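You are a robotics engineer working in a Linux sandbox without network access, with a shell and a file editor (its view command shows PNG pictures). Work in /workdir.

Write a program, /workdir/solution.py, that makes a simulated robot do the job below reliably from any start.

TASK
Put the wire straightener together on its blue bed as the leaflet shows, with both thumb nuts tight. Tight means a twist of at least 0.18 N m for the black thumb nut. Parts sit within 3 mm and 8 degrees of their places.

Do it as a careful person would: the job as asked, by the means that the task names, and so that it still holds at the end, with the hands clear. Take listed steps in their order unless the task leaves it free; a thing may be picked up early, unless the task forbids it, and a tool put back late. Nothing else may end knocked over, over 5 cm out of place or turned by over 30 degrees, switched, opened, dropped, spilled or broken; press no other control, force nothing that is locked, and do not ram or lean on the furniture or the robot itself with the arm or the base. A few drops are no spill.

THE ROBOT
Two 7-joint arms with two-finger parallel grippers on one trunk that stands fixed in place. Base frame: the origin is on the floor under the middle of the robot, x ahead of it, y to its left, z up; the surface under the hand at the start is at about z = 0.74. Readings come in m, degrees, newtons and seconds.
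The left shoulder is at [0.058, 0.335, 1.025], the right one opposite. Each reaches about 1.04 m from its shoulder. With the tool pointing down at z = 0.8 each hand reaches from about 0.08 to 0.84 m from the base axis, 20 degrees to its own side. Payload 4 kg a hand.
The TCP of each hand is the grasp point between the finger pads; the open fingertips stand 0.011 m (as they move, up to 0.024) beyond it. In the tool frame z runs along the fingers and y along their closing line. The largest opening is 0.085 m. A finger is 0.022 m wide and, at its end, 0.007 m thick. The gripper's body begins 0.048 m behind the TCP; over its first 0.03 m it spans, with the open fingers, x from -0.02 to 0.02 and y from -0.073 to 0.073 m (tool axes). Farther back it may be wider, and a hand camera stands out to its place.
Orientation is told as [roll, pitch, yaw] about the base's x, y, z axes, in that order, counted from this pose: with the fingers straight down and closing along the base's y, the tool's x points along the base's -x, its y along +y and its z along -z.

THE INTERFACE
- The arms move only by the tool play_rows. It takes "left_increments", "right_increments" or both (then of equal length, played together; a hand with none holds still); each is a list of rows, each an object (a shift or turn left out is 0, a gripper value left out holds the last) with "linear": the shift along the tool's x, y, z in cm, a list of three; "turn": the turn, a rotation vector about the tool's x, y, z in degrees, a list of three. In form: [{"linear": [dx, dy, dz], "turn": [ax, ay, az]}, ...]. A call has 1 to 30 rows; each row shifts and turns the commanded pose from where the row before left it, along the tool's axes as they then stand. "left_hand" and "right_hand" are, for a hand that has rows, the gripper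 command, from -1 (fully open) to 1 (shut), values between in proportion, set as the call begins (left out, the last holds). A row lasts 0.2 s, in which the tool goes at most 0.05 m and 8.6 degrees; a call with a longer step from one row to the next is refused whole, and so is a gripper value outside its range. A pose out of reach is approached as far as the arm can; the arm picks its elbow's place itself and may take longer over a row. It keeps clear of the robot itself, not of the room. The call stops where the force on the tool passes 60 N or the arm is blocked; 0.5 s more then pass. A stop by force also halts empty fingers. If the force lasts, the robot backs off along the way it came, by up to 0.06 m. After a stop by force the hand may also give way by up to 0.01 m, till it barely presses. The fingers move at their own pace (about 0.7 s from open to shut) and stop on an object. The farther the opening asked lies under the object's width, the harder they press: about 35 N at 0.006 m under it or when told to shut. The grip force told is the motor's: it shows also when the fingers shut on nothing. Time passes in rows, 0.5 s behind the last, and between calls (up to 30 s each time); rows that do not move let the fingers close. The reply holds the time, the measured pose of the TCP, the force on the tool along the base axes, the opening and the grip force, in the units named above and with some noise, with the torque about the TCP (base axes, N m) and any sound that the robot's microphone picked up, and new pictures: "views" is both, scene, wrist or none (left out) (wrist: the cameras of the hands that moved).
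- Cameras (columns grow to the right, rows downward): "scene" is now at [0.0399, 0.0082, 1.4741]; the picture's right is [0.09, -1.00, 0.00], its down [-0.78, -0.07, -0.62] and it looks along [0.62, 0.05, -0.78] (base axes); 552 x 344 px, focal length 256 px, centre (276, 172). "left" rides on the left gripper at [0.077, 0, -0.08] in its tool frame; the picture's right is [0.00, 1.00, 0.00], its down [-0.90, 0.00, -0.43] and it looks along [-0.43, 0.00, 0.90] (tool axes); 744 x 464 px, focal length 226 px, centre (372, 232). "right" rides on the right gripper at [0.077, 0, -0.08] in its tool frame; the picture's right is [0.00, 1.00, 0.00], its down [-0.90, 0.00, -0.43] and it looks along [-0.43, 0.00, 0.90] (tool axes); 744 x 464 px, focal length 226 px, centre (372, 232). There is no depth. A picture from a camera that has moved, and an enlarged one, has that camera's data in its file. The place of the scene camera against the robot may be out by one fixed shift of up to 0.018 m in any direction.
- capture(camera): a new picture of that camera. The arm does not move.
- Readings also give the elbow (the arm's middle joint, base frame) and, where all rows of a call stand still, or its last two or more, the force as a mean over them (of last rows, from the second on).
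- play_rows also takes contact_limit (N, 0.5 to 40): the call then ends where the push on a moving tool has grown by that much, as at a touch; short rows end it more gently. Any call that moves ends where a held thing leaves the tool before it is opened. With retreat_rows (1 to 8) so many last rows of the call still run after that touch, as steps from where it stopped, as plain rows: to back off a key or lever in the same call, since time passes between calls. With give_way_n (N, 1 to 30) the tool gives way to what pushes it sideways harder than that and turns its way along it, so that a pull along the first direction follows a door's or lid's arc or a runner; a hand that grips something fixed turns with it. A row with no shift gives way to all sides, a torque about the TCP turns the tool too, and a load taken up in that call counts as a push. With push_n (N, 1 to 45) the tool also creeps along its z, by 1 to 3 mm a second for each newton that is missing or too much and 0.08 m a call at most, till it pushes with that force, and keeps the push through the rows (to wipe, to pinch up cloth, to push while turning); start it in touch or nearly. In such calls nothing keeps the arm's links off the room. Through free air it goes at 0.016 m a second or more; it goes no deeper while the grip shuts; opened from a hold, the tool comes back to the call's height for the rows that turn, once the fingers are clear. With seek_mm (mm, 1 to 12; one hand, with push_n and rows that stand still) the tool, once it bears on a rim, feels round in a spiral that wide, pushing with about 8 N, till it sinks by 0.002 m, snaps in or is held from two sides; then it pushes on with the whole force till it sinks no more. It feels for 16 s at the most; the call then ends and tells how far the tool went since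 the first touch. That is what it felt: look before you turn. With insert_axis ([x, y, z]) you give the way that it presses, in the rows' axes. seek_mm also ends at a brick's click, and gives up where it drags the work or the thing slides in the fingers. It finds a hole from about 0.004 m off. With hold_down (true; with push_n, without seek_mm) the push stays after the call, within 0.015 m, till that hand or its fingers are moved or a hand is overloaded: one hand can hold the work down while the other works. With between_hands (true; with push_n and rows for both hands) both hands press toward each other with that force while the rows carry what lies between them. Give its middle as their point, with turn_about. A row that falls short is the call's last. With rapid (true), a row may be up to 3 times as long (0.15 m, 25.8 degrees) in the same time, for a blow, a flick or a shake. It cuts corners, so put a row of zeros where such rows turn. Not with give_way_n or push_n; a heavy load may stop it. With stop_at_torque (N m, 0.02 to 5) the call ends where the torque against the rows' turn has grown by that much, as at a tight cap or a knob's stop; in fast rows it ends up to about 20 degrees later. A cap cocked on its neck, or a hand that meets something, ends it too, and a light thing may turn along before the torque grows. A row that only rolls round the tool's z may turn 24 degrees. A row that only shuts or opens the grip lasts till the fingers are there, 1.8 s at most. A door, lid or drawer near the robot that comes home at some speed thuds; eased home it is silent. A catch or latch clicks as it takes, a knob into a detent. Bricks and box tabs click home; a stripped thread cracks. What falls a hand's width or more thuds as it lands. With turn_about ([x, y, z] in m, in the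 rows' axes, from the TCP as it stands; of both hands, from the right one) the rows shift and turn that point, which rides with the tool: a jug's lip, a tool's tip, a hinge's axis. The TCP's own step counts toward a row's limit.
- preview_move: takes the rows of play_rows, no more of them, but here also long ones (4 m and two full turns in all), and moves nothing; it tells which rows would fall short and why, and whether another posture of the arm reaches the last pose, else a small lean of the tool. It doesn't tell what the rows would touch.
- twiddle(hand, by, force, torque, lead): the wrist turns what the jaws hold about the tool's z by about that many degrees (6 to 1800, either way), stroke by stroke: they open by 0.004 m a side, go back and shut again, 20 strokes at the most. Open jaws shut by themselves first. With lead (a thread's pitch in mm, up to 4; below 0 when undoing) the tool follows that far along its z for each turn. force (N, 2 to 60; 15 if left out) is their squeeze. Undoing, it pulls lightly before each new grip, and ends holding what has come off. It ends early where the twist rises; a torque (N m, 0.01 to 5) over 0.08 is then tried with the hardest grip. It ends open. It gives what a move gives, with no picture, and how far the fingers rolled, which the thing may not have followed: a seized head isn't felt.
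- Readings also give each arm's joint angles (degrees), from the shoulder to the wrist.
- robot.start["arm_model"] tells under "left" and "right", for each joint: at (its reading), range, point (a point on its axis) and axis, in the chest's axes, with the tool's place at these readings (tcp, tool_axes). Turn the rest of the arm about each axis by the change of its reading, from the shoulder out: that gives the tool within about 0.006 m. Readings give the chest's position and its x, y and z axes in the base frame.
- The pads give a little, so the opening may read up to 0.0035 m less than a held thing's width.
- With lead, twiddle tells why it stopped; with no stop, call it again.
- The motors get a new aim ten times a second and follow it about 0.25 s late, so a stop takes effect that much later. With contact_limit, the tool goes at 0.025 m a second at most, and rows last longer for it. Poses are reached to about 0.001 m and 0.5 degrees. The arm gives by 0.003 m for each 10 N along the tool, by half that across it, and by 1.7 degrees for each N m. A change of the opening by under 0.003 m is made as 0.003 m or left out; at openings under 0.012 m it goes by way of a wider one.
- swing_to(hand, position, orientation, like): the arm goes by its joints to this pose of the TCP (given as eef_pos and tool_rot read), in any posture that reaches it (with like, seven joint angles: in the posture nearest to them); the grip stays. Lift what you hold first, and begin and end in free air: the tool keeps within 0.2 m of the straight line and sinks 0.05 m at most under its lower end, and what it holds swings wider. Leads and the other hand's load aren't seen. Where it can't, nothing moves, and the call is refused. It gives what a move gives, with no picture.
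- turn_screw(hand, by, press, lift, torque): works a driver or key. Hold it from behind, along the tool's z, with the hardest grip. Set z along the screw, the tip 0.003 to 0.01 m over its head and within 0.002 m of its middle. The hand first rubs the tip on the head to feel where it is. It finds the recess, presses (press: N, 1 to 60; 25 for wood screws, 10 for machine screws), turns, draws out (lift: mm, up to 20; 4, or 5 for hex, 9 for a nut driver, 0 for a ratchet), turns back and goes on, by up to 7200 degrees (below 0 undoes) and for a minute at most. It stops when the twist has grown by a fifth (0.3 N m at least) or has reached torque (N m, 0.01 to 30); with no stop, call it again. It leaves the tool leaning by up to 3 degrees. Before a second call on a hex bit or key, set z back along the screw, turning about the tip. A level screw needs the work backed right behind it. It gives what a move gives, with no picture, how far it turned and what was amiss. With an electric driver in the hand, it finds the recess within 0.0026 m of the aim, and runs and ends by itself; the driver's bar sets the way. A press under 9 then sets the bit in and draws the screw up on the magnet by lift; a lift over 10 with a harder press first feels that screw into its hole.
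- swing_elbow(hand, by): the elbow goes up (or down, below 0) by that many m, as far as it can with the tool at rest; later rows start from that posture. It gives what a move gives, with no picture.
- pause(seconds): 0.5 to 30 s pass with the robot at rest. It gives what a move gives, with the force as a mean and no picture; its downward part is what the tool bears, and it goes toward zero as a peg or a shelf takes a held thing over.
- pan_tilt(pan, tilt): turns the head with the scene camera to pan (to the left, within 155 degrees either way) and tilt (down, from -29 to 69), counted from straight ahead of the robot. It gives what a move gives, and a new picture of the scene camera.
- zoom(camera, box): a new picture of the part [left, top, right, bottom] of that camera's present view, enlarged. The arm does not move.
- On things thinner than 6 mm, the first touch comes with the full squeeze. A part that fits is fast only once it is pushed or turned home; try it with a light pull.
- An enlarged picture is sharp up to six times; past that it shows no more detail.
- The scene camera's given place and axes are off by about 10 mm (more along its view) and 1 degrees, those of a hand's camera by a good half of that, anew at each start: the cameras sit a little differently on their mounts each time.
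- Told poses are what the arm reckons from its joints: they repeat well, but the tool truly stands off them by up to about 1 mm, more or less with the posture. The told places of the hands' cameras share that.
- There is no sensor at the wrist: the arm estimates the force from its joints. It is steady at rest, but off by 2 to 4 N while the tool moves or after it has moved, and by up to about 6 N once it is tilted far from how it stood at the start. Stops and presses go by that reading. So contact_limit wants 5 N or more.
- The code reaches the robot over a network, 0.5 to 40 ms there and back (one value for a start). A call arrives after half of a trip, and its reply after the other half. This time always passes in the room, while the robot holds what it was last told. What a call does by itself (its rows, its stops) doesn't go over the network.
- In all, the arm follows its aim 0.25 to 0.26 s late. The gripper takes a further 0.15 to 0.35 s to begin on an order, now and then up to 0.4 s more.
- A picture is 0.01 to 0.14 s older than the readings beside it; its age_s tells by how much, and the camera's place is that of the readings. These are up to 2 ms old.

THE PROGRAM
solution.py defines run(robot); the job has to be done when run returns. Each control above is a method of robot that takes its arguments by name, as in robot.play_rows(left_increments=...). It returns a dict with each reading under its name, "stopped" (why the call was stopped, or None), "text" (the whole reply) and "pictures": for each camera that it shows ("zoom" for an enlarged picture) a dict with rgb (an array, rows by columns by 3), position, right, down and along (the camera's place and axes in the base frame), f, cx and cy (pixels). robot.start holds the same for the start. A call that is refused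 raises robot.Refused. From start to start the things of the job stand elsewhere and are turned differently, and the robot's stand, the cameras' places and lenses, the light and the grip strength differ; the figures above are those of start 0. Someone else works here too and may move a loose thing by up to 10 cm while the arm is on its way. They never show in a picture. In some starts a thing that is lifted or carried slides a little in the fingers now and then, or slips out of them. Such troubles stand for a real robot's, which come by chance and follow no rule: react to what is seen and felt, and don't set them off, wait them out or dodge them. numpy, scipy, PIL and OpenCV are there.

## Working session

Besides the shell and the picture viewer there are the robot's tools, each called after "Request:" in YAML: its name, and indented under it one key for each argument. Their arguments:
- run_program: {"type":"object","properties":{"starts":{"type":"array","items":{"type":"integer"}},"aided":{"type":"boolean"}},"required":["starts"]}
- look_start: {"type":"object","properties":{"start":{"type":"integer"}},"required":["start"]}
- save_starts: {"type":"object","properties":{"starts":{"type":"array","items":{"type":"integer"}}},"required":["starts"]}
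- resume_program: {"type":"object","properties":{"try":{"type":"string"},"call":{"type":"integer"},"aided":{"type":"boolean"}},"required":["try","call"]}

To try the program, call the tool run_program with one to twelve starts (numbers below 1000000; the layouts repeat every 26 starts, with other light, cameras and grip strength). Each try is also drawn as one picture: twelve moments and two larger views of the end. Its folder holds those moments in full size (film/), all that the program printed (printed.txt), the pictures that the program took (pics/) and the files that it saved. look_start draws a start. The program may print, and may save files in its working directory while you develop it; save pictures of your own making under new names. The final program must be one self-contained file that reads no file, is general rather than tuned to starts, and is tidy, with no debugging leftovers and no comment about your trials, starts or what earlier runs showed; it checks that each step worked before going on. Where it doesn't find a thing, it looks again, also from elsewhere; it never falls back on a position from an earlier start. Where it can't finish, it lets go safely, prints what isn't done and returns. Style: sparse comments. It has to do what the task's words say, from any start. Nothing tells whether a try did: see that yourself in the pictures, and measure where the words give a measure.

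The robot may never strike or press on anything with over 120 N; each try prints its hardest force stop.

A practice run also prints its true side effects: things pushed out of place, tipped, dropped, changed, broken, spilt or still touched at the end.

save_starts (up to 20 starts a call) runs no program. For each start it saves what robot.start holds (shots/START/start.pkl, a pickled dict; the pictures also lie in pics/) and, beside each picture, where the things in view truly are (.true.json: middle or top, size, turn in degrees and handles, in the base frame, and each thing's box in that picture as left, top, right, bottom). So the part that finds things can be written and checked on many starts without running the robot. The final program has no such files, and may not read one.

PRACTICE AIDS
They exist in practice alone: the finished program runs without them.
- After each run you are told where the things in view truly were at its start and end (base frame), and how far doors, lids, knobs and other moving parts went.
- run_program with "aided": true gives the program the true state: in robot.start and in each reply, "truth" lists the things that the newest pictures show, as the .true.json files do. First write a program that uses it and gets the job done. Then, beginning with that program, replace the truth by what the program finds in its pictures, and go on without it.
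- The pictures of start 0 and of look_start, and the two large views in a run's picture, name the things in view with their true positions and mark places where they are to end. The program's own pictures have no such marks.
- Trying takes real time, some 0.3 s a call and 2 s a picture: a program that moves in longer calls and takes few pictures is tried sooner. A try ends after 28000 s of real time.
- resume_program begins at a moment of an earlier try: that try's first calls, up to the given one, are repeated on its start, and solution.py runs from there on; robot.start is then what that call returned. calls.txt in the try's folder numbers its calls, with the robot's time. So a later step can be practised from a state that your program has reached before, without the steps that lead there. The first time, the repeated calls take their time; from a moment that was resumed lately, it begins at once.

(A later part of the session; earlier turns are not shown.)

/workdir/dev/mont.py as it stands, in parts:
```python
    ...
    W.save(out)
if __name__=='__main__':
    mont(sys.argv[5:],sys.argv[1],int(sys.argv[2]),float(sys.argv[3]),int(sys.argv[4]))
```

Request:
run_program:
  starts: [0]

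```text
start 0: the program ran to its end; ended at 60 s after 101 calls; force stops 0; side effects: none; picture: runs/005_start0/film.png
truly, at the start (base frame, m): slide block middle [0.488, -0.133, 0.771], turned 35.0 degrees; white wire guide middle [0.533, -0.154, 0.773], turned 31.0 degrees; slide block middle [0.539, 0.257, 0.771], turned -144.0 degrees; white wire guide middle [0.524, -0.058, 0.773], turned -36.0 degrees; brass spacer middle [0.683, 0.225, 0.763], turned 75.0 degrees; brass spacer middle [0.565, 0.43, 0.763], turned -16.0 degrees; brass spacer middle [0.57, 0.383, 0.763], turned 136.0 degrees; grooved roller middle [0.706, 0.129, 0.765], turned -104.0 degrees; grooved roller middle [0.576, 0.335, 0.765], turned 3.0 degrees; grooved roller middle [0.66, 0.433, 0.765], turned 92.0 degrees; grooved roller middle [0.696, 0.331, 0.765], turned 156.0 degrees; grooved roller middle [0.724, 0.384, 0.765], turned -15.0 degrees; red setting bar middle [0.721, 0.033, 0.771], turned -161.0 degrees; yellow keeper plate middle [0.7, -0.28, 0.773], turned -90.0 degrees; black thumb nut middle [0.809, -0.334, 0.748], turned 75.0 degrees; black thumb nut middle [0.558, -0.4, 0.766], turned 163.0 degrees
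truly, at the end (base frame, m): slide block middle [0.488, -0.133, 0.771], turned 35.0 degrees; white wire guide middle [0.533, -0.154, 0.773], turned 31.0 degrees; slide block middle [0.539, 0.257, 0.771], turned -144.0 degrees; white wire guide middle [0.524, -0.058, 0.773], turned -36.0 degrees; brass spacer middle [0.683, 0.225, 0.763], turned 75.0 degrees; brass spacer middle [0.565, 0.43, 0.763], turned -16.0 degrees; brass spacer middle [0.57, 0.383, 0.763], turned 136.0 degrees; grooved roller middle [0.706, 0.129, 0.765], turned -104.0 degrees; grooved roller middle [0.576, 0.335, 0.765], turned 3.0 degrees; grooved roller middle [0.66, 0.433, 0.765], turned 92.0 degrees; grooved roller middle [0.696, 0.331, 0.765], turned 156.0 degrees; grooved roller middle [0.724, 0.384, 0.765], turned -15.0 degrees; red setting bar middle [0.721, 0.033, 0.771], turned -161.0 degrees; yellow keeper plate middle [0.7, -0.28, 0.773], turned -90.0 degrees; black thumb nut middle [0.809, -0.334, 0.748], turned 75.0 degrees; blue straightener bed middle [0.605, 0.01, 0.788], turned -90.0 degrees
 short': 'row 1 (row 1: joint 4 at its end (1 is at the shoulder); short by 0.265 m and 0.0 degrees; no clear posture reaches the last pose from here)', 'pictures': {}}
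{'stopped': None, 'text': 'right hand would fall short: row 1 (row 1: joint 7 at its end (1 is at the shoulder); short by 0.0 m and 106.0 degrees; another posture of the arm reaches the last pose)', 'right hand would fall short': 'row 1 (row 1: joint 7 at its end (1 is at the shoulder); short by 0.0 m and 106.0 degrees; another posture of the arm reaches the last pose)', 'pictures': {}}
{'stopped': None, 'text': 'every row is in reach', 'every row is in reach': '', 'pictures': {}}
right t 27.8 err mm [-0.7  0.4 -1.4] deg [0.  0.5 0. ] None F [0.4, -0.6, 0.8] w 0.0852 J [18.2, 61.5, -44.3, 43.1, 37.6, 85.7, 133.2]
right t 29.9 err mm [-0.7  0.3  1.6] deg [0.1 0.1 0.1] None F [0.1, -0.4, 0.5] w 0.0852 J [8.4, 58.1, -44.7, 58.2, 37.7, 76.4, 133.8]
right t 32.5 err mm [-0.9  0.6 -0.6] deg [-0.2  0.  -0.1] None F [0.6, -0.1, 0.1] w 0.0852 J [26.6, 67.6, -41.4, 32.0, 37.8, 87.6, 132.8]
right t 35.6 err mm [1.  0.4 0.4] deg [ 0.14  0.14 -0.  ] None F [0.9, -0.4, -0.4] w 0.0852 J [16.3, 63.8, -50.3, 45.1, 43.7, 84.6, 175.5]
right t 38.2 err mm [ 1.1 -0.4 -0.4] deg [-1.00e-01  3.00e-02 -3.59e+01] None F [0.0, -0.2, -0.1] w 0.0852 J [12.6, 77.2, -92.5, 45.0, 82.6, 100.9, 175.5]
right t 40.5 err mm [10.9  8.5 -0.7] deg [-1.10e-01 -1.00e-02 -8.04e+01] None F [0.6, 0.2, -0.3] w 0.0852 J [13.4, 82.0, -106.5, 45.4, 96.0, 107.4, 175.5]
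right t 42.4 err mm [31.2  7.4 -0.6] deg [-5.000e-02 -1.700e-01 -1.254e+02] None F [0.4, 0.1, 0.2] w 0.0852 J [13.3, 82.0, -106.5, 45.5, 95.9, 107.5, 175.5]
right t 44.3 err mm [ 1.1 -3.8 -1.6] deg [ -0.13  -0.07 -35.4 ] None F [0.3, 0.1, 0.2] w 0.0852 J [13.1, 82.1, -106.4, 45.9, 95.9, 107.4, 175.4]
right t 47.5 err mm [ 0.2 -0.7 -0.1] deg [ 0.1  0.1 -0.2] None F [0.6, -0.3, 0.4] w 0.0852 J [12.6, 79.2, -98.3, 45.5, 87.9, 103.4, 120.7]
right t 50.5 err mm [0.1 0.1 0.3] deg [0.  0.  0.1] None F [0.0, -0.2, -0.1] w 0.0852 J [12.6, 78.6, -96.8, 45.5, 86.6, 102.8, 80.9]
right t 53.4 err mm [-1.3  0.5 -0.1] deg [ 0.18  0.1  -0.12] None F [-0.8, -0.1, 0.1] w 0.0852 J [5.7, 77.6, -91.8, 78.0, 103.0, 91.4, 96.8]
right t 56.2 err mm [0.7 0.3 0.1] deg [ 0.2 -0.5 -0.2] None F [2.4, -1.2, -0.4] w 0.0852 J [-6.2, 87.3, -107.5, 70.1, 83.1, 84.4, 115.1]
right t 59.1 err mm [0.  0.1 0.5] deg [0.09 0.2  0.17] None F [2.2, -0.1, -0.7] w 0.0852 J [15.3, 80.0, -90.9, 27.4, 71.2, 113.5, 132.8]
```

```bash
cd /workdir; head -38 runs/005_start0/printed.txt | cut -c1-200; python3 -c "
import numpy,scipy,cv2,PIL,sys;print(numpy.__version__,scipy.__version__,cv2.__version__,PIL.__version__,sys.version)
import importlib
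for m in ['numba','torch','sklearn','matplotlib','mujoco','skimage']:
    print(m, importlib.util.find_spec(m) is not None)
"; which gcc; cat runs/005_start0/pics/*zoom.json | head -c 700; ls runs/005_start0/pics/*.png | xargs -n1 basename | tr '\n' ' '
```

```text
right t 1.8 err mm [ 0.1  0.  -0.1] deg [-0.1 -0.1 -0. ] None F [0.2, 0.1, 1.2] w 0.0852 J [8.2, 52.8, -46.2, 65.0, 36.5, 75.9, 129.2]
a 1.8 [0.5801, -0.05, 0.8999] [-0.1, -0.1, 0.0] [0.2, 0.1, 1.2] 0.0852
pause 2.8 [0.5798, -0.05, 0.9001] [0.0, -0.2, 0.0] [0.7, -0.3, 0.5] 0.0852
pause 3.9 [0.5798, -0.05, 0.9001] [0.0, -0.2, 0.0] [0.7, -0.2, 0.5] 0.0852
pause 4.9 [0.5798, -0.05, 0.9] [0.0, -0.2, 0.0] [0.5, -0.2, 0.5] 0.0852
zero 5.7 [0.5798, -0.05, 0.9001] [0.0, -0.2, 0.0] [0.5, -0.2, 0.5] 0.0852
zero 6.4 [0.5798, -0.05, 0.9001] [0.0, -0.2, 0.0] [0.8, -0.4, 0.6] 0.0852
zero 7.1 [0.5798, -0.05, 0.9001] [0.0, -0.2, 0.0] [0.7, -0.2, 0.6] 0.0852
y0.03 7.9 [0.5798, -0.05, 0.9001] [0.0, -0.2, 0.0] [0.5, -0.3, 0.3] 0.0852
y0.03 8.6 [0.5798, -0.05, 0.9001] [0.0, -0.2, 0.0] [0.7, -0.1, 0.4] 0.0852
y0.03 9.3 [0.5798, -0.05, 0.9001] [0.0, -0.2, 0.0] [0.8, -0.4, 0.3] 0.0852
y-0.03 10.1 [0.5798, -0.05, 0.9001] [0.0, -0.2, 0.0] [0.6, -0.2, 0.4] 0.0852
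y-0.03 10.8 [0.5798, -0.05, 0.9001] [0.0, -0.2, 0.0] [0.5, -0.3, 0.5] 0.0852
y-0.03 11.6 [0.5798, -0.05, 0.9001] [0.0, -0.2, 0.0] [0.6, -0.2, 0.5] 0.0852
y0.1 12.3 [0.5798, -0.05, 0.9001] [0.0, -0.2, 0.0] [0.7, -0.3, 0.4] 0.0852
y0.1 13.0 [0.5797, -0.0486, 0.9003] [0.0, -0.2, 0.0] [0.3, -0.4, 0.4] 0.0852
y-0.1 13.8 [0.5797, -0.0498, 0.9001] [0.0, -0.2, 0.0] [-0.1, -0.5, 0.6] 0.0852
y-0.1 14.5 [0.58, -0.0505, 0.9001] [0.0, -0.2, 0.0] [-0.3, 0.5, 1.0] 0.0852
x0.05 15.2 [0.5801, -0.0504, 0.9003] [0.0, -0.2, 0.0] [-0.2, 0.5, 1.0] 0.0852
x0.05 16.0 [0.5789, -0.0508, 0.9003] [0.0, -0.2, 0.0] [-0.5, 0.8, 0.4] 0.0852
x0.05 16.7 [0.579, -0.0508, 0.9004] [0.0, -0.2, 0.0] [-0.5, 0.9, 0.3] 0.0852
x-0.05 17.4 [0.5789, -0.0508, 0.9003] [0.0, -0.2, 0.0] [-0.6, 1.1, 0.3] 0.0852
x-0.05 18.2 [0.5789, -0.0508, 0.9003] [0.0, -0.2, 0.0] [-0.6, 1.0, 0.4] 0.0852
x-0.05 18.9 [0.5799, -0.0506, 0.9006] [0.0, -0.2, 0.0] [-0.8, 0.6, 0.1] 0.0852
z1 19.7 [0.5796, -0.0507, 0.8897] [0.0, -0.1, 0.0] [-0.1, -1.1, 0.0] 0.0852
z1 20.4 [0.5802, -0.0505, 0.8801] [0.0, -0.2, 0.0] [0.4, -1.3, 1.4] 0.0852
z1 21.1 [0.5795, -0.0506, 0.8702] [0.0, -0.2, 0.0] [-0.6, -0.2, -0.1] 0.0852
z-1 21.9 [0.58, -0.0508, 0.8805] [0.1, -0.2, 0.0] [0.1, -0.1, -0.1] 0.0852
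z-1 22.6 [0.5796, -0.051, 0.8905] [0.0, -0.2, 0.0] [0.4, -0.1, 0.3] 0.0852
z-1 23.4 [0.5797, -0.0499, 0.9005] [0.1, -0.2, 0.0] [0.6, -1.0, -0.9] 0.0852
y4 24.2 [0.5798, -0.0098, 0.9002] [0.0, -0.1, 0.0] [-0.2, -0.4, -0.4] 0.0852
y4 25.0 [0.5806, 0.0289, 0.8998] [-0.1, -0.1, -0.1] [0.6, -1.4, 0.3] 0.0852
y-4 25.9 [0.5798, -0.0111, 0.9009] [0.1, -0.2, 0.0] [0.3, 0.6, -0.4] 0.0852
y-4 26.8 [0.5801, -0.0505, 0.9003] [0.1, -0.3, 0.0] [-1.0, 0.2, 0.3] 0.0852
{'stopped': None, 'text': 'right hand would fall short: row 1 (row 1: joint 4 at its end (1 is at the shoulder); short by 0.265 m and 0.0 degrees; no clear posture reaches the last pose from here)', '
{'stopped': None, 'text': 'right hand would fall short: row 1 (row 1: joint 7 at its end (1 is at the shoulder); short by 0.0 m and 106.0 degrees; another posture of the arm reaches the last pose)', '
{'stopped': None, 'text': 'every row is in reach', 'every row is in reach': '', 'pictures': {}}
right t 27.8 err mm [-0.7  0.4 -1.4] deg [0.  0.5 0. ] None F [0.4, -0.6, 0.8] w 0.0852 J [18.2, 61.5, -44.3, 43.1, 37.6, 85.7, 133.2]
2.3.5 1.16.1 4.12.0 12.3.0 3.13.15 (main, Aug  5 2026, 12:25:43) [GCC 15.3.0]
numba False
torch False
sklearn False
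matplotlib False
mujoco True
skimage False
{"position": [0.5437, 0.0096, 0.98], "right": [0.0009, 1.0, -0.0002], "down": [0.9047, -0.0007, 0.426], "along": [0.426, -0.0005, -0.9047], "f": 906.1, "cx": 660.0, "cy": 360.0, "age_s": 0.044}{"position": [0.5437, 0.0096, 0.98], "right": [0.0009, 1.0, -0.0002], "down": [0.9047, -0.0007, 0.426], "along": [0.426, -0.0005, -0.9047], "f": 906.1, "cx": 88.0, "cy": 364.0, "age_s": 0.027}{"position": [0.5438, -0.0601, 0.9507], "right": [-0.0008, 1.0, -0.0021], "down": [0.9043, 0.0016, 0.4268], "along": [0.4268, -0.0015, -0.9043], "f": 791.3, "cx": 349.3, "cy": 308.8, "age_s": 0.04}{"position": [0.5438, -0.0601, 0.9507], "right": [-0.0008, 1.0, -0.0021], "down": [0.9043, 0.0016, 0.4268], "along": [000_left.png 000_right.png 000_scene.png 044_right.png 045_zoom.png 046_zoom.png 049_right.png 050_zoom.png 051_zoom.png 055_right.png 056_zoom.png 057_zoom.png 060_right.png 061_zoom.png 062_zoom.png 066_right.png 067_zoom.png 068_zoom.png 071_right.png 072_zoom.png 073_zoom.png 077_right.png 078_zoom.png 079_zoom.png 082_right.png 083_zoom.png 084_zoom.png 088_right.png 089_zoom.png 090_zoom.png 093_right.png 094_zoom.png 095_zoom.png 099_right.png 100_zoom.png 101_zoom.png 104_right.png 105_zoom.png 106_zoom.png 110_right.png 111_zoom.png 112_zoom.png which: no gcc in (/usr/local/sbin:/usr/local/bin:/usr/sbin:/usr/bin:/sbin:/bin)
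```

```bash
cd /workdir; cat > dev/util.py <<'EOF'
import json,glob,numpy as np,cv2
from PIL import Image
def load(f):
    d=json.load(open(f[:-4]+'.json'))
    d={k:(np.array(v) if isinstance(v,list) else v) for k,v in d.items()}
    d['rgb']=np.array(Image.open(f).convert('RGB')); d['file']=f
    return d
def rot(d):
    M=np.stack([d['right'],d['down'],d['along']],1); u,s,v=np.linalg.svd(M); return u@v
EOF
cat > dev/ba.py <<'EOF'
import sys; sys.path.insert(0,'dev')
from util import *
from scipy.spatial.transform import Rotation as Rot
from scipy.optimize import least_squares
fs=sorted(glob.glob('runs/005_start0/pics/*_right.png'))[1:]
V=[load(f) for f in fs]
sift=cv2.SIFT_create(3000,contrastThreshold=0.015)
K=[]
for v in V:
    g=cv2.cvtColor(v['rgb'],cv2.COLOR_RGB2GRAY); g=cv2.resize(g,None,fx=2,fy=2,interpolation=cv2.INTER_CUBIC)
    m=(cv2.erode((g>45).astype(np.uint8),np.ones((9,9))))
    k,d=sift.detectAndCompute(g,m); K.append((np.array([p.pt for p in k])/2+0.25-0.125,d))
bf=cv2.BFMatcher()
M=[]
for i in range(len(V)):
    for j in range(i+1,len(V)):
        if np.linalg.norm(V[i]['position']-V[j]['position'])<0.03: continue
        for a,b in bf.knnMatch(K[i][1],K[j][1],k=2):
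            if a.distance<0.65*b.distance: M.append((i,j,*K[i][0][a.queryIdx],*K[j][0][a.trainIdx]))
M=np.array(M); print(len(M))
Rs=np.array([rot(v) for v in V]); Ps=np.array([v['position'] for v in V])
def res(x,M,n=len(V)):
    dR=Rot.from_rotvec(x[:3]).as_matrix(); 
    e=x[10:].reshape(n,6)
    R=Rot.from_rotvec(e[:,:3]).as_matrix()@Rs@dR; P=Ps+Rs@x[3:6]+e[:,3:]
    def ray(i,uv):
        q=(uv-[372+x[8],232+x[9]])/(226.5*(1+x[6])); q=q*(1+x[7]*(q**2).sum(1,keepdims=True))
        d=np.c_[q,np.ones(len(q))]; d/=np.linalg.norm(d,axis=1,keepdims=True)
        return np.einsum('nij,nj->ni',R[i],d)
    i=M[:,0].astype(int); j=M[:,1].astype(int)
    a=ray(i,M[:,2:4]); b=ray(j,M[:,4:6]); t=P[j]-P[i]; t/=np.linalg.norm(t,axis=1,keepdims=True)
    na=np.cross(t,a); nb=np.cross(t,b)
    r=(na*b).sum(1)/np.sqrt((na**2).sum(1)+(nb**2).sum(1))*226
    return np.r_[r/0.15,(e[:,:3]/0.001).ravel(),(e[:,3:]/0.0004).ravel()]
x=np.zeros(10+6*len(V))
for th in (1e9,10,5):
    keep=np.abs(res(x,M)[:len(M)])<th
    x=least_squares(res,x,args=(M[keep],),loss='soft_l1',x_scale=1e-3).x
    r=res(x,M[keep])[:keep.sum()]*0.15
    print(keep.sum(),np.median(np.abs(r)),'rot',np.degrees(x[:3]).round(2),'t',(x[3:6]*1000).round(2),'f,k1,cx,cy',x[6:10].round(4))
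e=x[10:].reshape(-1,6); print(np.degrees(e[:,:3]).round(2),(e[:,3:]*1000).round(2))
np.save('dev/ba5.npy',x)
EOF
python3 dev/ba.py
```

```text
3860
3860 0.8027683603749936 rot [-2.5  -4.75 -3.99] t [ 7.24 37.55 25.05] f,k1,cx,cy [ 2.4970e+00 -1.3106e+00  1.4000e-03 -7.5000e-03]
2407 0.07620925213048561 rot [ -4.37 -12.1    3.08] t [13.39 39.7  39.24] f,k1,cx,cy [ 23.2347 -64.7754   1.0308  -2.8309]
2945 0.09824656155947746 rot [ -4.36 -12.12   3.06] t [13.43 40.18 39.01] f,k1,cx,cy [ 23.2347 -64.7755   1.0308  -2.8309]
[[ 2.000e-02 -7.000e-02  4.000e-02]
 [ 2.100e+01 -3.000e-02  1.101e+01]
 [-1.370e+00  5.200e-01  4.300e-01]
 [ 2.250e+00  8.300e-01 -1.190e+00]
 [ 1.000e-02 -9.000e-02 -5.550e+00]
 [-3.000e-02 -2.000e-02 -6.270e+00]
 [-1.000e-02 -3.000e-02 -6.480e+00]
 [-3.000e-02 -1.000e-02 -6.340e+00]
 [-1.000e-02  2.200e-01  1.000e-02]
 [-4.000e-02 -8.340e+00  8.860e+00]
 [-5.500e-01  2.450e+01  4.000e-02]
 [ 3.710e+00  6.200e-01 -3.000e-02]
 [ 1.273e+01 -1.934e+01  8.900e-01]] [[-2.910e+00 -2.800e-01 -1.497e+01]
 [-6.500e-01  4.278e+01  9.810e+00]
 [ 2.140e+00 -6.126e+01  7.830e+00]
 [ 1.380e+00 -6.530e+00 -1.110e+00]
 [-3.700e-01 -4.200e-01 -6.000e-02]
 [-1.500e-01 -5.900e-01 -3.100e-01]
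 [ 2.500e-01  6.800e-01 -6.100e-01]
 [-3.000e-01  1.520e+00  1.330e+00]
 [-1.180e+00 -9.500e-01  1.480e+00]
 [-1.332e+01  5.100e-01  1.400e-01]
 [ 9.160e+00  6.300e-01  3.537e+01]
 [ 9.420e+00  2.000e-01  1.036e+01]
 [ 1.530e+01  4.580e+00  7.580e+00]]
```

```bash
cd /workdir; python3 - <<'EOF'
s=open('dev/ba.py').read()
s=s.replace("M=np.array(M); print(len(M))","M=np.array(M); M=M[np.hypot(M[:,2]-M[:,4],M[:,3]-M[:,5])>4]; print(len(M))")
s=s.replace("return np.r_[r/0.15,(e[:,:3]/0.001).ravel(),(e[:,3:]/0.0004).ravel()]","r=r/0.2; r=np.sign(r)*np.sqrt(2*np.log1p(r*r/2))\n    return np.r_[r*0.3,(e[:,:3]/0.001).ravel(),(e[:,3:]/0.0004).ravel(),x[:3]/0.01,x[3:6]/0.006,x[6:8]/0.02,x[8:10]/2]")
s=s.replace("for th in (1e9,10,5):","for th in (1.1,1.0,0.7):").replace("loss='soft_l1',","").replace("*0.15\n","*0.2/0.3\n")
open('dev/ba.py','w').write(s)
EOF
python3 dev/ba.py
```

```text
3752
2704 0.1280273531438893 rot [ 0.16 -0.02 -0.52] t [-0.6  -1.32  6.12] f,k1,cx,cy [ 0.0063 -0.0018  0.2015  0.3853]
2558 0.11736131327914257 rot [ 0.18 -0.02 -0.53] t [-0.68 -1.33  6.38] f,k1,cx,cy [ 0.0052 -0.0017  0.1114  0.3259]
2292 0.09826413240626558 rot [ 0.17 -0.02 -0.52] t [-0.73 -1.31  6.31] f,k1,cx,cy [ 0.0052 -0.0017  0.0409  0.3788]
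[[ 0.02  0.   -0.02]
 [ 0.02 -0.02 -0.02]
 [-0.02 -0.   -0.01]
 [ 0.    0.01 -0.  ]
 [-0.01  0.    0.01]
 [-0.01  0.    0.02]
 [ 0.01 -0.01  0.  ]
 [ 0.   -0.   -0.01]
 [-0.02  0.01  0.01]
 [ 0.    0.02  0.03]
 [-0.    0.01 -0.01]
 [ 0.02 -0.01  0.01]
 [-0.01 -0.   -0.01]] [[-0.1   0.1  -0.07]
 [ 0.01 -0.13  0.11]
 [ 0.21 -0.07 -0.12]
 [ 0.05 -0.01 -0.03]
 [-0.02 -0.01 -0.02]
 [-0.11 -0.    0.04]
 [-0.02  0.03  0.14]
 [ 0.06 -0.01  0.05]
 [-0.02  0.05  0.1 ]
 [-0.09  0.04 -0.15]
 [ 0.04 -0.04 -0.05]
 [-0.16  0.14  0.11]
 [ 0.12 -0.06 -0.12]]
```

```bash
cd /workdir; cat > dev/ortho.py <<'EOF'
import sys; sys.path.insert(0,'dev')
from util import *
from scipy.spatial.transform import Rotation as Rot
x=np.load('dev/ba5.npy')
def cal(v):
    R=rot(v); v['P']=v['position']+R@x[3:6]; v['R']=R@Rot.from_rotvec(x[:3]).as_matrix(); v['F']=v['f']*(1+x[6]*0.8); return v
def ortho(v,z,x0,x1,y0,y1,res):
    X,Y=np.meshgrid(np.arange(x0,x1,res),np.arange(y0,y1,res),indexing='ij')
    q=(np.stack([X,Y,np.full_like(X,z)],-1)-v['P'])@v['R']
    u=q[...,0]/q[...,2]*v['F']+v['cx']-.5; w=q[...,1]/q[...,2]*v['F']+v['cy']-.5
    return cv2.remap(v['rgb'],u.astype('f4'),w.astype('f4'),cv2.INTER_CUBIC)
if __name__=='__main__':
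    P='runs/005_start0/pics/'
    out=[]
    for a,b in (('045','046'),('072','073')):
        va,vb=cal(load(P+a+'_zoom.png')),cal(load(P+b+'_zoom.png'))
        A=ortho(va,0.774,0.535,0.675,-0.125,0.145,0.0002);B=ortho(vb,0.774,0.535,0.675,-0.125,0.145,0.0002)
        o=np.where(A.sum(2,keepdims=True)>0,A,B); o=np.clip(o*1.5,0,255).astype('u1').copy()
        for k in range(-120,130,10):
            c=int((k+135)*5); cv2.line(o,(c,0),(c,8),(255,255,0)); cv2.putText(o,str(k),(c-10,20),0,0.33,(255,255,0))
        for k in range(-60,70,10):
            c=int((k+70)*5); cv2.line(o,(0,c),(8,c),(255,255,0)); cv2.putText(o,str(k),(10,c+4),0,0.33,(255,255,0))
        out.append(o)
    Image.fromarray(np.vstack(out)).save('pics/m1.png')
EOF
python3 dev/ortho.py
```

```text
(no output)
```

View /workdir/pics/m1.png

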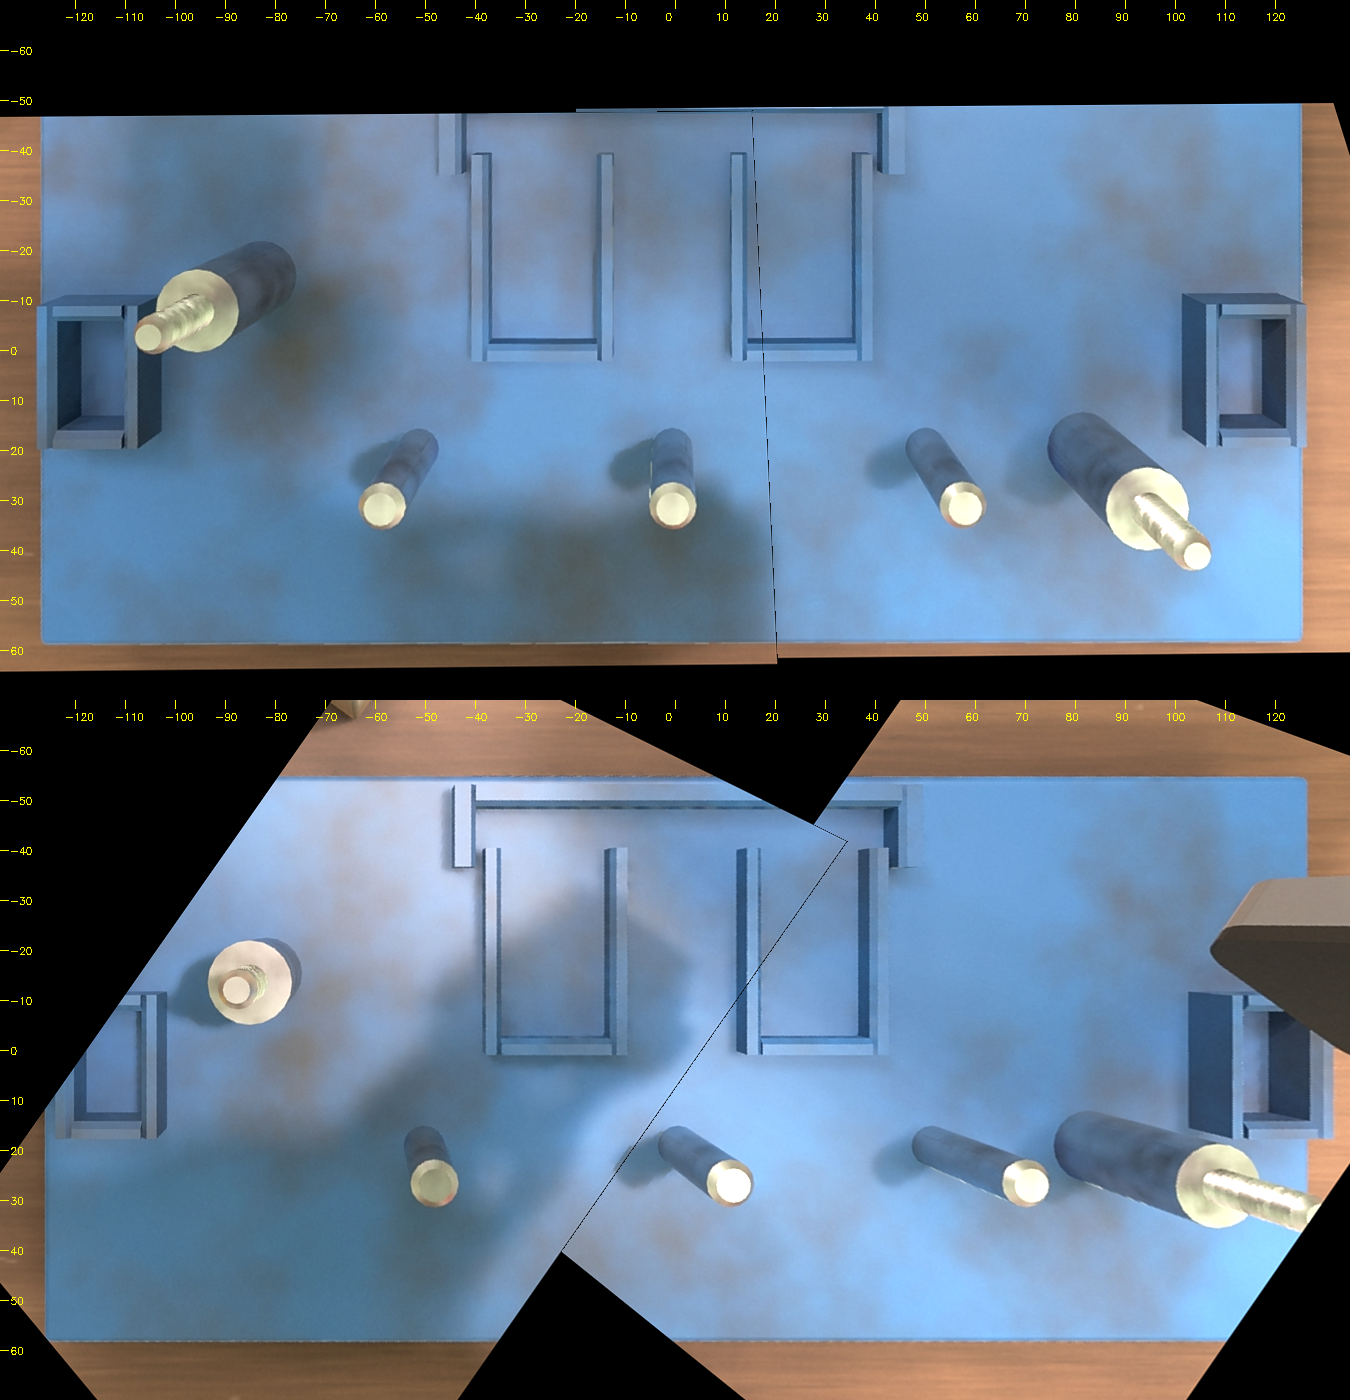

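```bash
cd /workdir; mkdir -p src; cat > src/a_geom.py <<'EOF'
"""Assembles the wire straightener on its blue bed, step by step as the leaflet shows.

Poses are 4x4 matrices in metres; the shapes of the parts are written in millimetres.
"""
import itertools

import cv2
import numpy as np
from scipy.optimize import least_squares
from scipy.spatial.transform import Rotation

MM = 1e-3
DEG = np.pi / 180
EX, EY, EZ = np.eye(3)
HANDS = ("left", "right")


# ---------------------------------------------------------------- geometry

def rot(vector):
    return cv2.Rodrigues(np.asarray(vector, float))[0]


def rotvec(matrix):
    return Rotation.from_matrix(matrix[:3, :3]).as_rotvec()


def pose(position=(0, 0, 0), rotation=None):
    out = np.eye(4)
    out[:3, 3] = position
    if rotation is not None:
        out[:3, :3] = rotation
    return out


def inv(a):
    return pose(-a[:3, :3].T @ a[:3, 3], a[:3, :3].T)


def apply(a, points):
    return np.asarray(points, float) @ a[:3, :3].T + a[:3, 3]


def shifted(a, offset):
    return pose(a[:3, 3] + offset, a[:3, :3])


def nudged(a, twist):
    """Shifts a pose by twist[:3] and turns it by twist[3:] about its own origin."""
    return pose(a[:3, 3] + twist[:3], rot(twist[3:6]) @ a[:3, :3])


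def unit(v):
    return v / (np.linalg.norm(v, axis=-1, keepdims=True) + 1e-12)


def angle(a, b):
    return np.arccos(np.clip(unit(a) @ unit(b), -1, 1))


def align(a, b):
    """The least rotation that takes direction a to direction b."""
    axis = np.cross(a, b)
    if np.linalg.norm(axis) < 1e-6:
        axis = np.cross(a, EX if abs(unit(a)[0]) < 0.9 else EY)
    return rot(unit(axis) * angle(a, b))


def wrap(a):
    return (a + np.pi) % (2 * np.pi) - np.pi


# ---------------------------------------------------------------- shapes

class Shape:
    """A solid of boxes and upright cylinders, with the edges that a camera can see on it."""

    def __init__(self, spacing=1.5):
        self.spacing = spacing
        self.boxes = np.zeros((0, 6))
        self.cylinders = np.zeros((0, 5))
        self.barrels = np.zeros((0, 4))
        self.points = np.zeros((0, 3))
        self.tangents = np.zeros((0, 3))
        self.hull = np.zeros((0, 3))

    def _steps(self, length, least=2):
        n = max(least, int(round(length / self.spacing)))
        return (np.arange(n) + 0.5) / n

    def _edge(self, points, tangents):
        self.points = np.vstack([self.points, points * MM])
        self.tangents = np.vstack([self.tangents, np.broadcast_to(tangents, points.shape)])

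    def line(self, a, b):
        a, b = np.array(a, float), np.array(b, float)
        self._edge(a + np.outer(0.04 + 0.92 * self._steps(np.linalg.norm(b - a)), b - a), unit(b - a))

    def ring(self, centre, radius, u=EX, v=EY):
        t = 2 * np.pi * self._steps(2 * np.pi * radius, 16)[:, None]
        self._edge(centre + radius * (np.cos(t) * u + np.sin(t) * v), np.cos(t) * v - np.sin(t) * u)

    def box(self, a, b, edges=True, round_off=0.0):
        low, high = np.minimum(a, b) + round_off, np.maximum(a, b) - round_off
        self.boxes = np.vstack([self.boxes, np.r_[low + high, high - low] * MM / 2])
        corners = np.array(list(itertools.product(*zip(low, high))), float)
        self.hull = np.vstack([self.hull, corners * MM])
        for p, q in itertools.combinations(corners, 2):
            if edges and np.count_nonzero(p - q) == 1:
                self.line(p, q)

    def cylinder(self, x, y, radius, bottom, top, sides=True):
        self.cylinders = np.vstack([self.cylinders, np.array([x, y, radius, bottom, top]) * MM])
        t = np.arange(24) * np.pi / 12
        for z in (bottom, top):
            self.hull = np.vstack([self.hull, np.c_[x + radius * np.cos(t), y + radius * np.sin(t), z + 0 * t] * MM])
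        if sides:
            z = bottom + (top - bottom) * self._steps(top - bottom)
            self.barrels = np.vstack([self.barrels, np.c_[x + 0 * z, y + 0 * z, z, radius + 0 * z] * MM])

    def hides(self, points, eye, grow):
        """Which lines of sight from the points to the eye pass through the solid, grown by a margin."""
        p, d = points[:, None], (eye - points)[:, None] + 1e-12
        half = self.boxes[:, 3:] + grow
        a, b = (self.boxes[:, :3] - half - p) / d, (self.boxes[:, :3] + half - p) / d
        hidden = (np.maximum(np.minimum(a, b).max(2), 0) < np.minimum(np.maximum(a, b).min(2), 1)).any(1)
        c = self.cylinders
        if len(c):
            off, flat = p[..., :2] - c[:, :2], d[..., :2]
            square = (flat ** 2).sum(2)
            mid = -(off * flat).sum(2) / square
            span = np.sqrt(np.maximum(mid ** 2 - ((off ** 2).sum(2) - (c[:, 2] + grow) ** 2) / square, 0))
            a, b = (c[:, 3] - grow - p[..., 2]) / d[..., 2], (c[:, 4] + grow - p[..., 2]) / d[..., 2]
            enter = np.maximum(np.maximum(mid - span, np.minimum(a, b)), 0)
            hidden |= (enter < np.minimum(np.minimum(mid + span, np.maximum(a, b)), 1)).any(1)
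        return hidden

    def edges(self, eye):
        """Points on all edges and outlines, their tangents, and which of them the eye sees."""
        b = self.barrels
        toward = eye[:2] - b[:, :2]
        lean = np.arccos(np.minimum(b[:, 3] / (np.linalg.norm(toward, axis=1) + 1e-9), 1))
        t = np.arctan2(toward[:, 1], toward[:, 0])
        sides = [b[:, :3] + b[:, 3:] * np.c_[np.cos(a), np.sin(a), 0 * a] for a in (t - lean, t + lean)]
        points = np.vstack([self.points] + sides)
        tangents = np.vstack([self.tangents, np.tile(EZ, (2 * len(b), 1))])
        seen = ~self.hides(points, eye, -0.06 * MM)
        return points, tangents, seen & (np.abs((unit(eye - points) * tangents).sum(1)) < 0.95)

    def distance(self, points):
        p, c = points[:, None], self.cylinders
        round_gap = np.stack([np.linalg.norm(p[..., :2] - c[:, :2], axis=2) - c[:, 2],
                              np.maximum(c[:, 3] - p[..., 2], p[..., 2] - c[:, 4])], 2)
        best = np.full(len(points), np.inf)
        for gap in (np.abs(p - self.boxes[:, :3]) - self.boxes[:, 3:], round_gap):
            if gap.size:
                signed = np.linalg.norm(np.maximum(gap, 0), axis=2) + np.minimum(gap.max(2), 0)
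                best = np.minimum(best, signed.min(1))
        return best
EOF
cat > dev/fitlib.py <<'EOF'
import sys; sys.path.insert(0,'/workdir/dev')
from util import load,json,glob,Image
exec(open('/workdir/src/a_geom.py').read())
class Sh:
    def __init__(s,d):
        s.rgb=d['rgb']; M=np.stack([d['right'],d['down'],d['along']],1); u,_,v=np.linalg.svd(M)
        s.told=pose(d['position'],u@v); s.f=d['f']; s.c=np.array([d['cx'],d['cy']])-0.5; s.file=d['file']
        s.tone=cv2.GaussianBlur(np.log(s.rgb.astype('f4')+20),(0,0),0.8)
    def cam(s,m): return s.told@pose(m[:3],rot(m[3:6]))
    def proj(s,X,m,e=None):
        C=s.cam(m)
        if e is not None: C=nudged(C,e)
        q=(X-C[:3,3])@C[:3,:3]
        return q[:,:2]/q[:,2:]*s.f*(1+m[6])+s.c
def match(s,uv,t,reach):
    n=t[:,::-1]*[1,-1]; k=np.arange(-reach-2,reach+3)
    prof=0
    for j in (-2,-1,0,1,2):
        g=(uv[:,None]+k[:,None]*n[:,None]+j*t[:,None]).astype('f4')
        prof=prof+cv2.remap(s.tone,g[...,0],g[...,1],cv2.INTER_LINEAR,borderMode=cv2.BORDER_REPLICATE)/5
    g=np.linalg.norm(prof[:,2:]-prof[:,:-2],axis=2)/2
    a,b,c=g[:,:-2],g[:,1:-1],g[:,2:]; kk=k[2:-2]
    mer=np.where((b>=a)&(b>c),b/(b+0.04),0)*np.exp(-0.5*(kk/(0.7*reach))**2)
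    i=mer.argmax(1); r=np.arange(len(i))
    off=kk[i]+0.5*(a[r,i]-c[r,i])/np.minimum(a[r,i]-2*b[r,i]+c[r,i],-1e-6)*(mer[r,i]>0)
    st=b[r,i]*(mer[r,i]>0)
    return n,uv+off[:,None]*n,st**2/(st**2+0.02**2)
def draw(s,uv,col=(255,255,0),im=None,scale=2,gain=1.4):
    if im is None: im=cv2.resize(np.clip(s.rgb*gain,0,255).astype('u1'),None,fx=scale,fy=scale,interpolation=cv2.INTER_CUBIC)
    for p in uv: cv2.circle(im,(int((p[0]+.5)*scale*16-8),int((p[1]+.5)*scale*16-8)),14,col,-1,cv2.LINE_AA,4)
    return im
def measure(build,P0,free,shots,Ts,owner,m,fitm=True,reaches=(8,6,4,3,2,2),Tsig=None,block=None):
    """build(P)->Shape with fixed sample count; Ts: list of poses; owner[i]: which pose shot i shows"""
    P=dict(P0); Ts=list(Ts); E=np.zeros((len(shots),6)); m=m.copy()
    for reach in reaches:
        sh=build(P); C=[]
        for s,e,o in zip(shots,E,owner):
            T=Ts[o]; eye=apply(inv(T),nudged(s.cam(m),e)[:3,3]); X,D,ok=sh.edges(eye)
            uv=s.proj(apply(T,X),m,e); t=unit(s.proj(apply(T,X+1e-4*D),m,e)-uv)
            ok&=(uv>4).all(1)&(uv<[739,459]).all(1)
            if block is not None: ok&=~block(s,uv)
            n,tg,w=match(s,uv[ok],t[ok],reach); C.append((eye,ok,n,tg,w))
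        nf=len(free); nT=len(Ts); cache={}
        def res(x):
            key=tuple(x[:nf])
            if key not in cache:
                sh=build({**P,**dict(zip(free,x[:nf]))}); cache[key]=[sh.edges(c[0])[0][c[1]] for c in C]
            mm=x[nf:nf+7]*MM if fitm else m; dT=x[nf+7:nf+7+6*nT].reshape(-1,6)*MM; EE=x[nf+7+6*nT:].reshape(-1,6)*MM
            out=[]
            for s,e,o,(eye,ok,n,tg,w),X in zip(shots,EE,owner,C,cache[key]):
                r=((s.proj(apply(nudged(Ts[o],dT[o]),X),mm,e)-tg)*n).sum(1)/(0.25*reach)
                out.append(np.sign(r)*np.sqrt(np.log1p(r*r))*w*0.5)
            pri=[(x[:nf]-[P0[k] for k in free])/2,x[nf:nf+7]/10,(EE/MM/[.3,.3,.3,.5,.5,.5]).ravel(),(dT/MM/30).ravel()]
            return np.concatenate(out+pri)
        x=least_squares(res,np.r_[[P[k] for k in free],m/MM,np.zeros(6*nT),E.ravel()/MM],max_nfev=8,diff_step=None,method='trf',x_scale='jac').x
        P.update(zip(free,x[:nf])); 
        if fitm: m=x[nf:nf+7]*MM
        Ts=[nudged(T,d*MM) for T,d in zip(Ts,x[nf+7:nf+7+6*nT].reshape(-1,6))]; E=x[nf+7+6*nT:].reshape(-1,6)*MM
    return P,Ts,m,E
def show(sh,s,T,m,e=None,**kw):
    X,D,ok=sh.edges(apply(inv(T),s.cam(m)[:3,3])); return draw(s,s.proj(apply(T,X[ok]),m,e),**kw)
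class Fixed(Shape):
    """remembers sample counts of the first build"""
    counts={}
    def __init__(s,key,spacing): super().__init__(spacing); s.key=key; s.i=0
    def _steps(s,length,least=2):
        s.i+=1; n=Fixed.counts.setdefault((s.key,s.i),max(least,int(round(length/s.spacing))))
        return (np.arange(n)+0.5)/n
EOF
cat > dev/mbed.py <<'EOF'
from fitlib import *
P0=dict(U=56,V=125,H=14,pu=18,pv=50,pr=4,ph=26,pc=1,au=18,av=82,bu=-16,bv=-82,qr=7,qh=26,sr=3,sh=46,sc=1,cv=25,cw=10.5,ct=3,ch=5,c0=-42,c1=-4,cc=1.5,ru=-50,rt=4,rh=8,rv=41,r1=-38,rc=1.5,gu=1,gv=112,ga=10.5,gb=6.5,gt=3.5,gh=12,gc=1.5)
def wall(s,a,b,out,t,h,c):
    a,b,out=np.r_[a,0.],np.r_[b,0.],np.r_[out,0.]
    s.box(a,b+out*t+EZ*(h-c),False); s.box(a+out*c,b+out*t+EZ*h,False)
    for o,z in((0,0),(0,h-c),(c,h),(t,h),(t,0)): s.line(a+out*o+EZ*z,b+out*o+EZ*z)
def build(P):
    g=type('g',(),P); s=Fixed('bed',3)
    s.box((-g.U,-g.V,-g.H),(g.U,g.V,0))
    for v in(-g.pv,0,g.pv):
        s.cylinder(g.pu,v,g.pr,0,g.ph-g.pc); s.ring((g.pu,v,g.ph),g.pr-g.pc); s.ring((g.pu,v,g.ph-g.pc),g.pr); s.ring((g.pu,v,0),g.pr)
    for u,v in((g.au,g.av),(g.bu,g.bv)):
        s.cylinder(u,v,g.qr,0,g.qh); s.ring((u,v,g.qh),g.qr); s.ring((u,v,0),g.qr)
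        s.cylinder(u,v,g.sr,g.qh,g.sh-g.sc); s.ring((u,v,g.sh),g.sr-g.sc)
    for k in(-1,1):
        for j in(-1,1):
            wall(s,(g.c0,k*g.cv+j*g.cw),(g.c1,k*g.cv+j*g.cw),(0,j),g.ct,g.ch,g.cc)
            wall(s,(g.gu-g.ga,k*g.gv+j*g.gb),(g.gu+g.ga,k*g.gv+j*g.gb),(0,j),g.gt,g.gh,g.gc)
            wall(s,(g.gu+j*g.ga,k*g.gv-g.gb),(g.gu+j*g.ga,k*g.gv+g.gb),(j,0),g.gt,g.gh,g.gc)
            s.line((g.c0,k*g.cv+j*g.cw,0),(g.c0,k*g.cv+j*(g.cw+g.ct),0)); s.line((g.c0,k*g.cv+j*(g.cw+g.cc),g.ch),(g.c0,k*g.cv+j*(g.cw+g.ct),g.ch))
        wall(s,(g.c1,k*g.cv-g.cw),(g.c1,k*g.cv+g.cw),(1,0),g.ct,g.ch,g.cc)
        wall(s,(g.ru,k*g.rv),(g.r1,k*g.rv),(0,k),g.rt,g.rh,g.rc)
        s.line((g.r1,k*(g.rv+g.rc),g.rh),(g.r1,k*(g.rv+g.rt),g.rh))
    wall(s,(g.ru,-g.rv),(g.ru,g.rv),(-1,0),g.rt,g.rh,g.rc)
    return s
if __name__=='__main__':
    x=np.load('dev/ba5.npy'); m=np.r_[x[3:6],x[:3],x[6]*.8]
    fs=[f for f in sorted(glob.glob('runs/005_start0/pics/*_zoom.png')) if f[-12:-9] not in('077','078','079','083','084','072','089','090')]
    shots=[Sh(load(f)) for f in fs]
    T=pose((0.6065,0.0097,0.774))
    import pickle,os
    if os.path.exists('dev/bed.pk'):
        P,T,m=pickle.load(open('dev/bed.pk','rb')); P0={**P,**eval(sys.argv[1])}; reaches=(4,3,2,2)
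    else: reaches=(8,6,4,3,2)
    P,Ts,m,E=measure(build,P0,list(P0),shots,[T],[0]*len(shots),m,reaches=reaches)
    pickle.dump((P,Ts[0],m),open('dev/bed.pk','wb'))
    print({k:round(float(v),2) for k,v in P.items()}); print(Ts[0][:3,3],np.degrees(rotvec(Ts[0])),m*1000)
    ims=[show(build(P),shots[i],Ts[0],m,E[i]) for i in (2,-3)]
    Image.fromarray(np.vstack(ims)).save('pics/m1.png')
EOF
time python3 dev/mbed.py
```

```text
{'U': 55.68, 'V': 124.54, 'H': 14.0, 'pu': 17.22, 'pv': 50.06, 'pr': 3.94, 'ph': 24.92, 'pc': -0.02, 'au': 17.22, 'av': 81.09, 'bu': -16.8, 'bv': -81.08, 'qr': 6.97, 'qh': 26.58, 'sr': 2.98, 'sh': 42.65, 'sc': 0.98, 'cv': 25.11, 'cw': 10.42, 'ct': 3.14, 'ch': 1.23, 'c0': -41.22, 'c1': -3.3, 'cc': 1.02, 'ru': -50.07, 'rt': 3.98, 'rh': 5.0, 'rv': 40.53, 'r1': -37.4, 'rc': -0.01, 'gu': 0.32, 'gv': 110.18, 'ga': 11.13, 'gb': 6.39, 'gt': 3.09, 'gh': 11.1, 'gc': 1.02}
[0.60598948 0.00951856 0.77594693] [-0.02567361 -0.12604269  0.02511037] [-0.83914573 -1.80094573  7.65841552  2.59493721  0.46010498 -8.74477373
  0.09432399]
real	7m24.844s
user	7m33.647s
sys	0m5.430s
```

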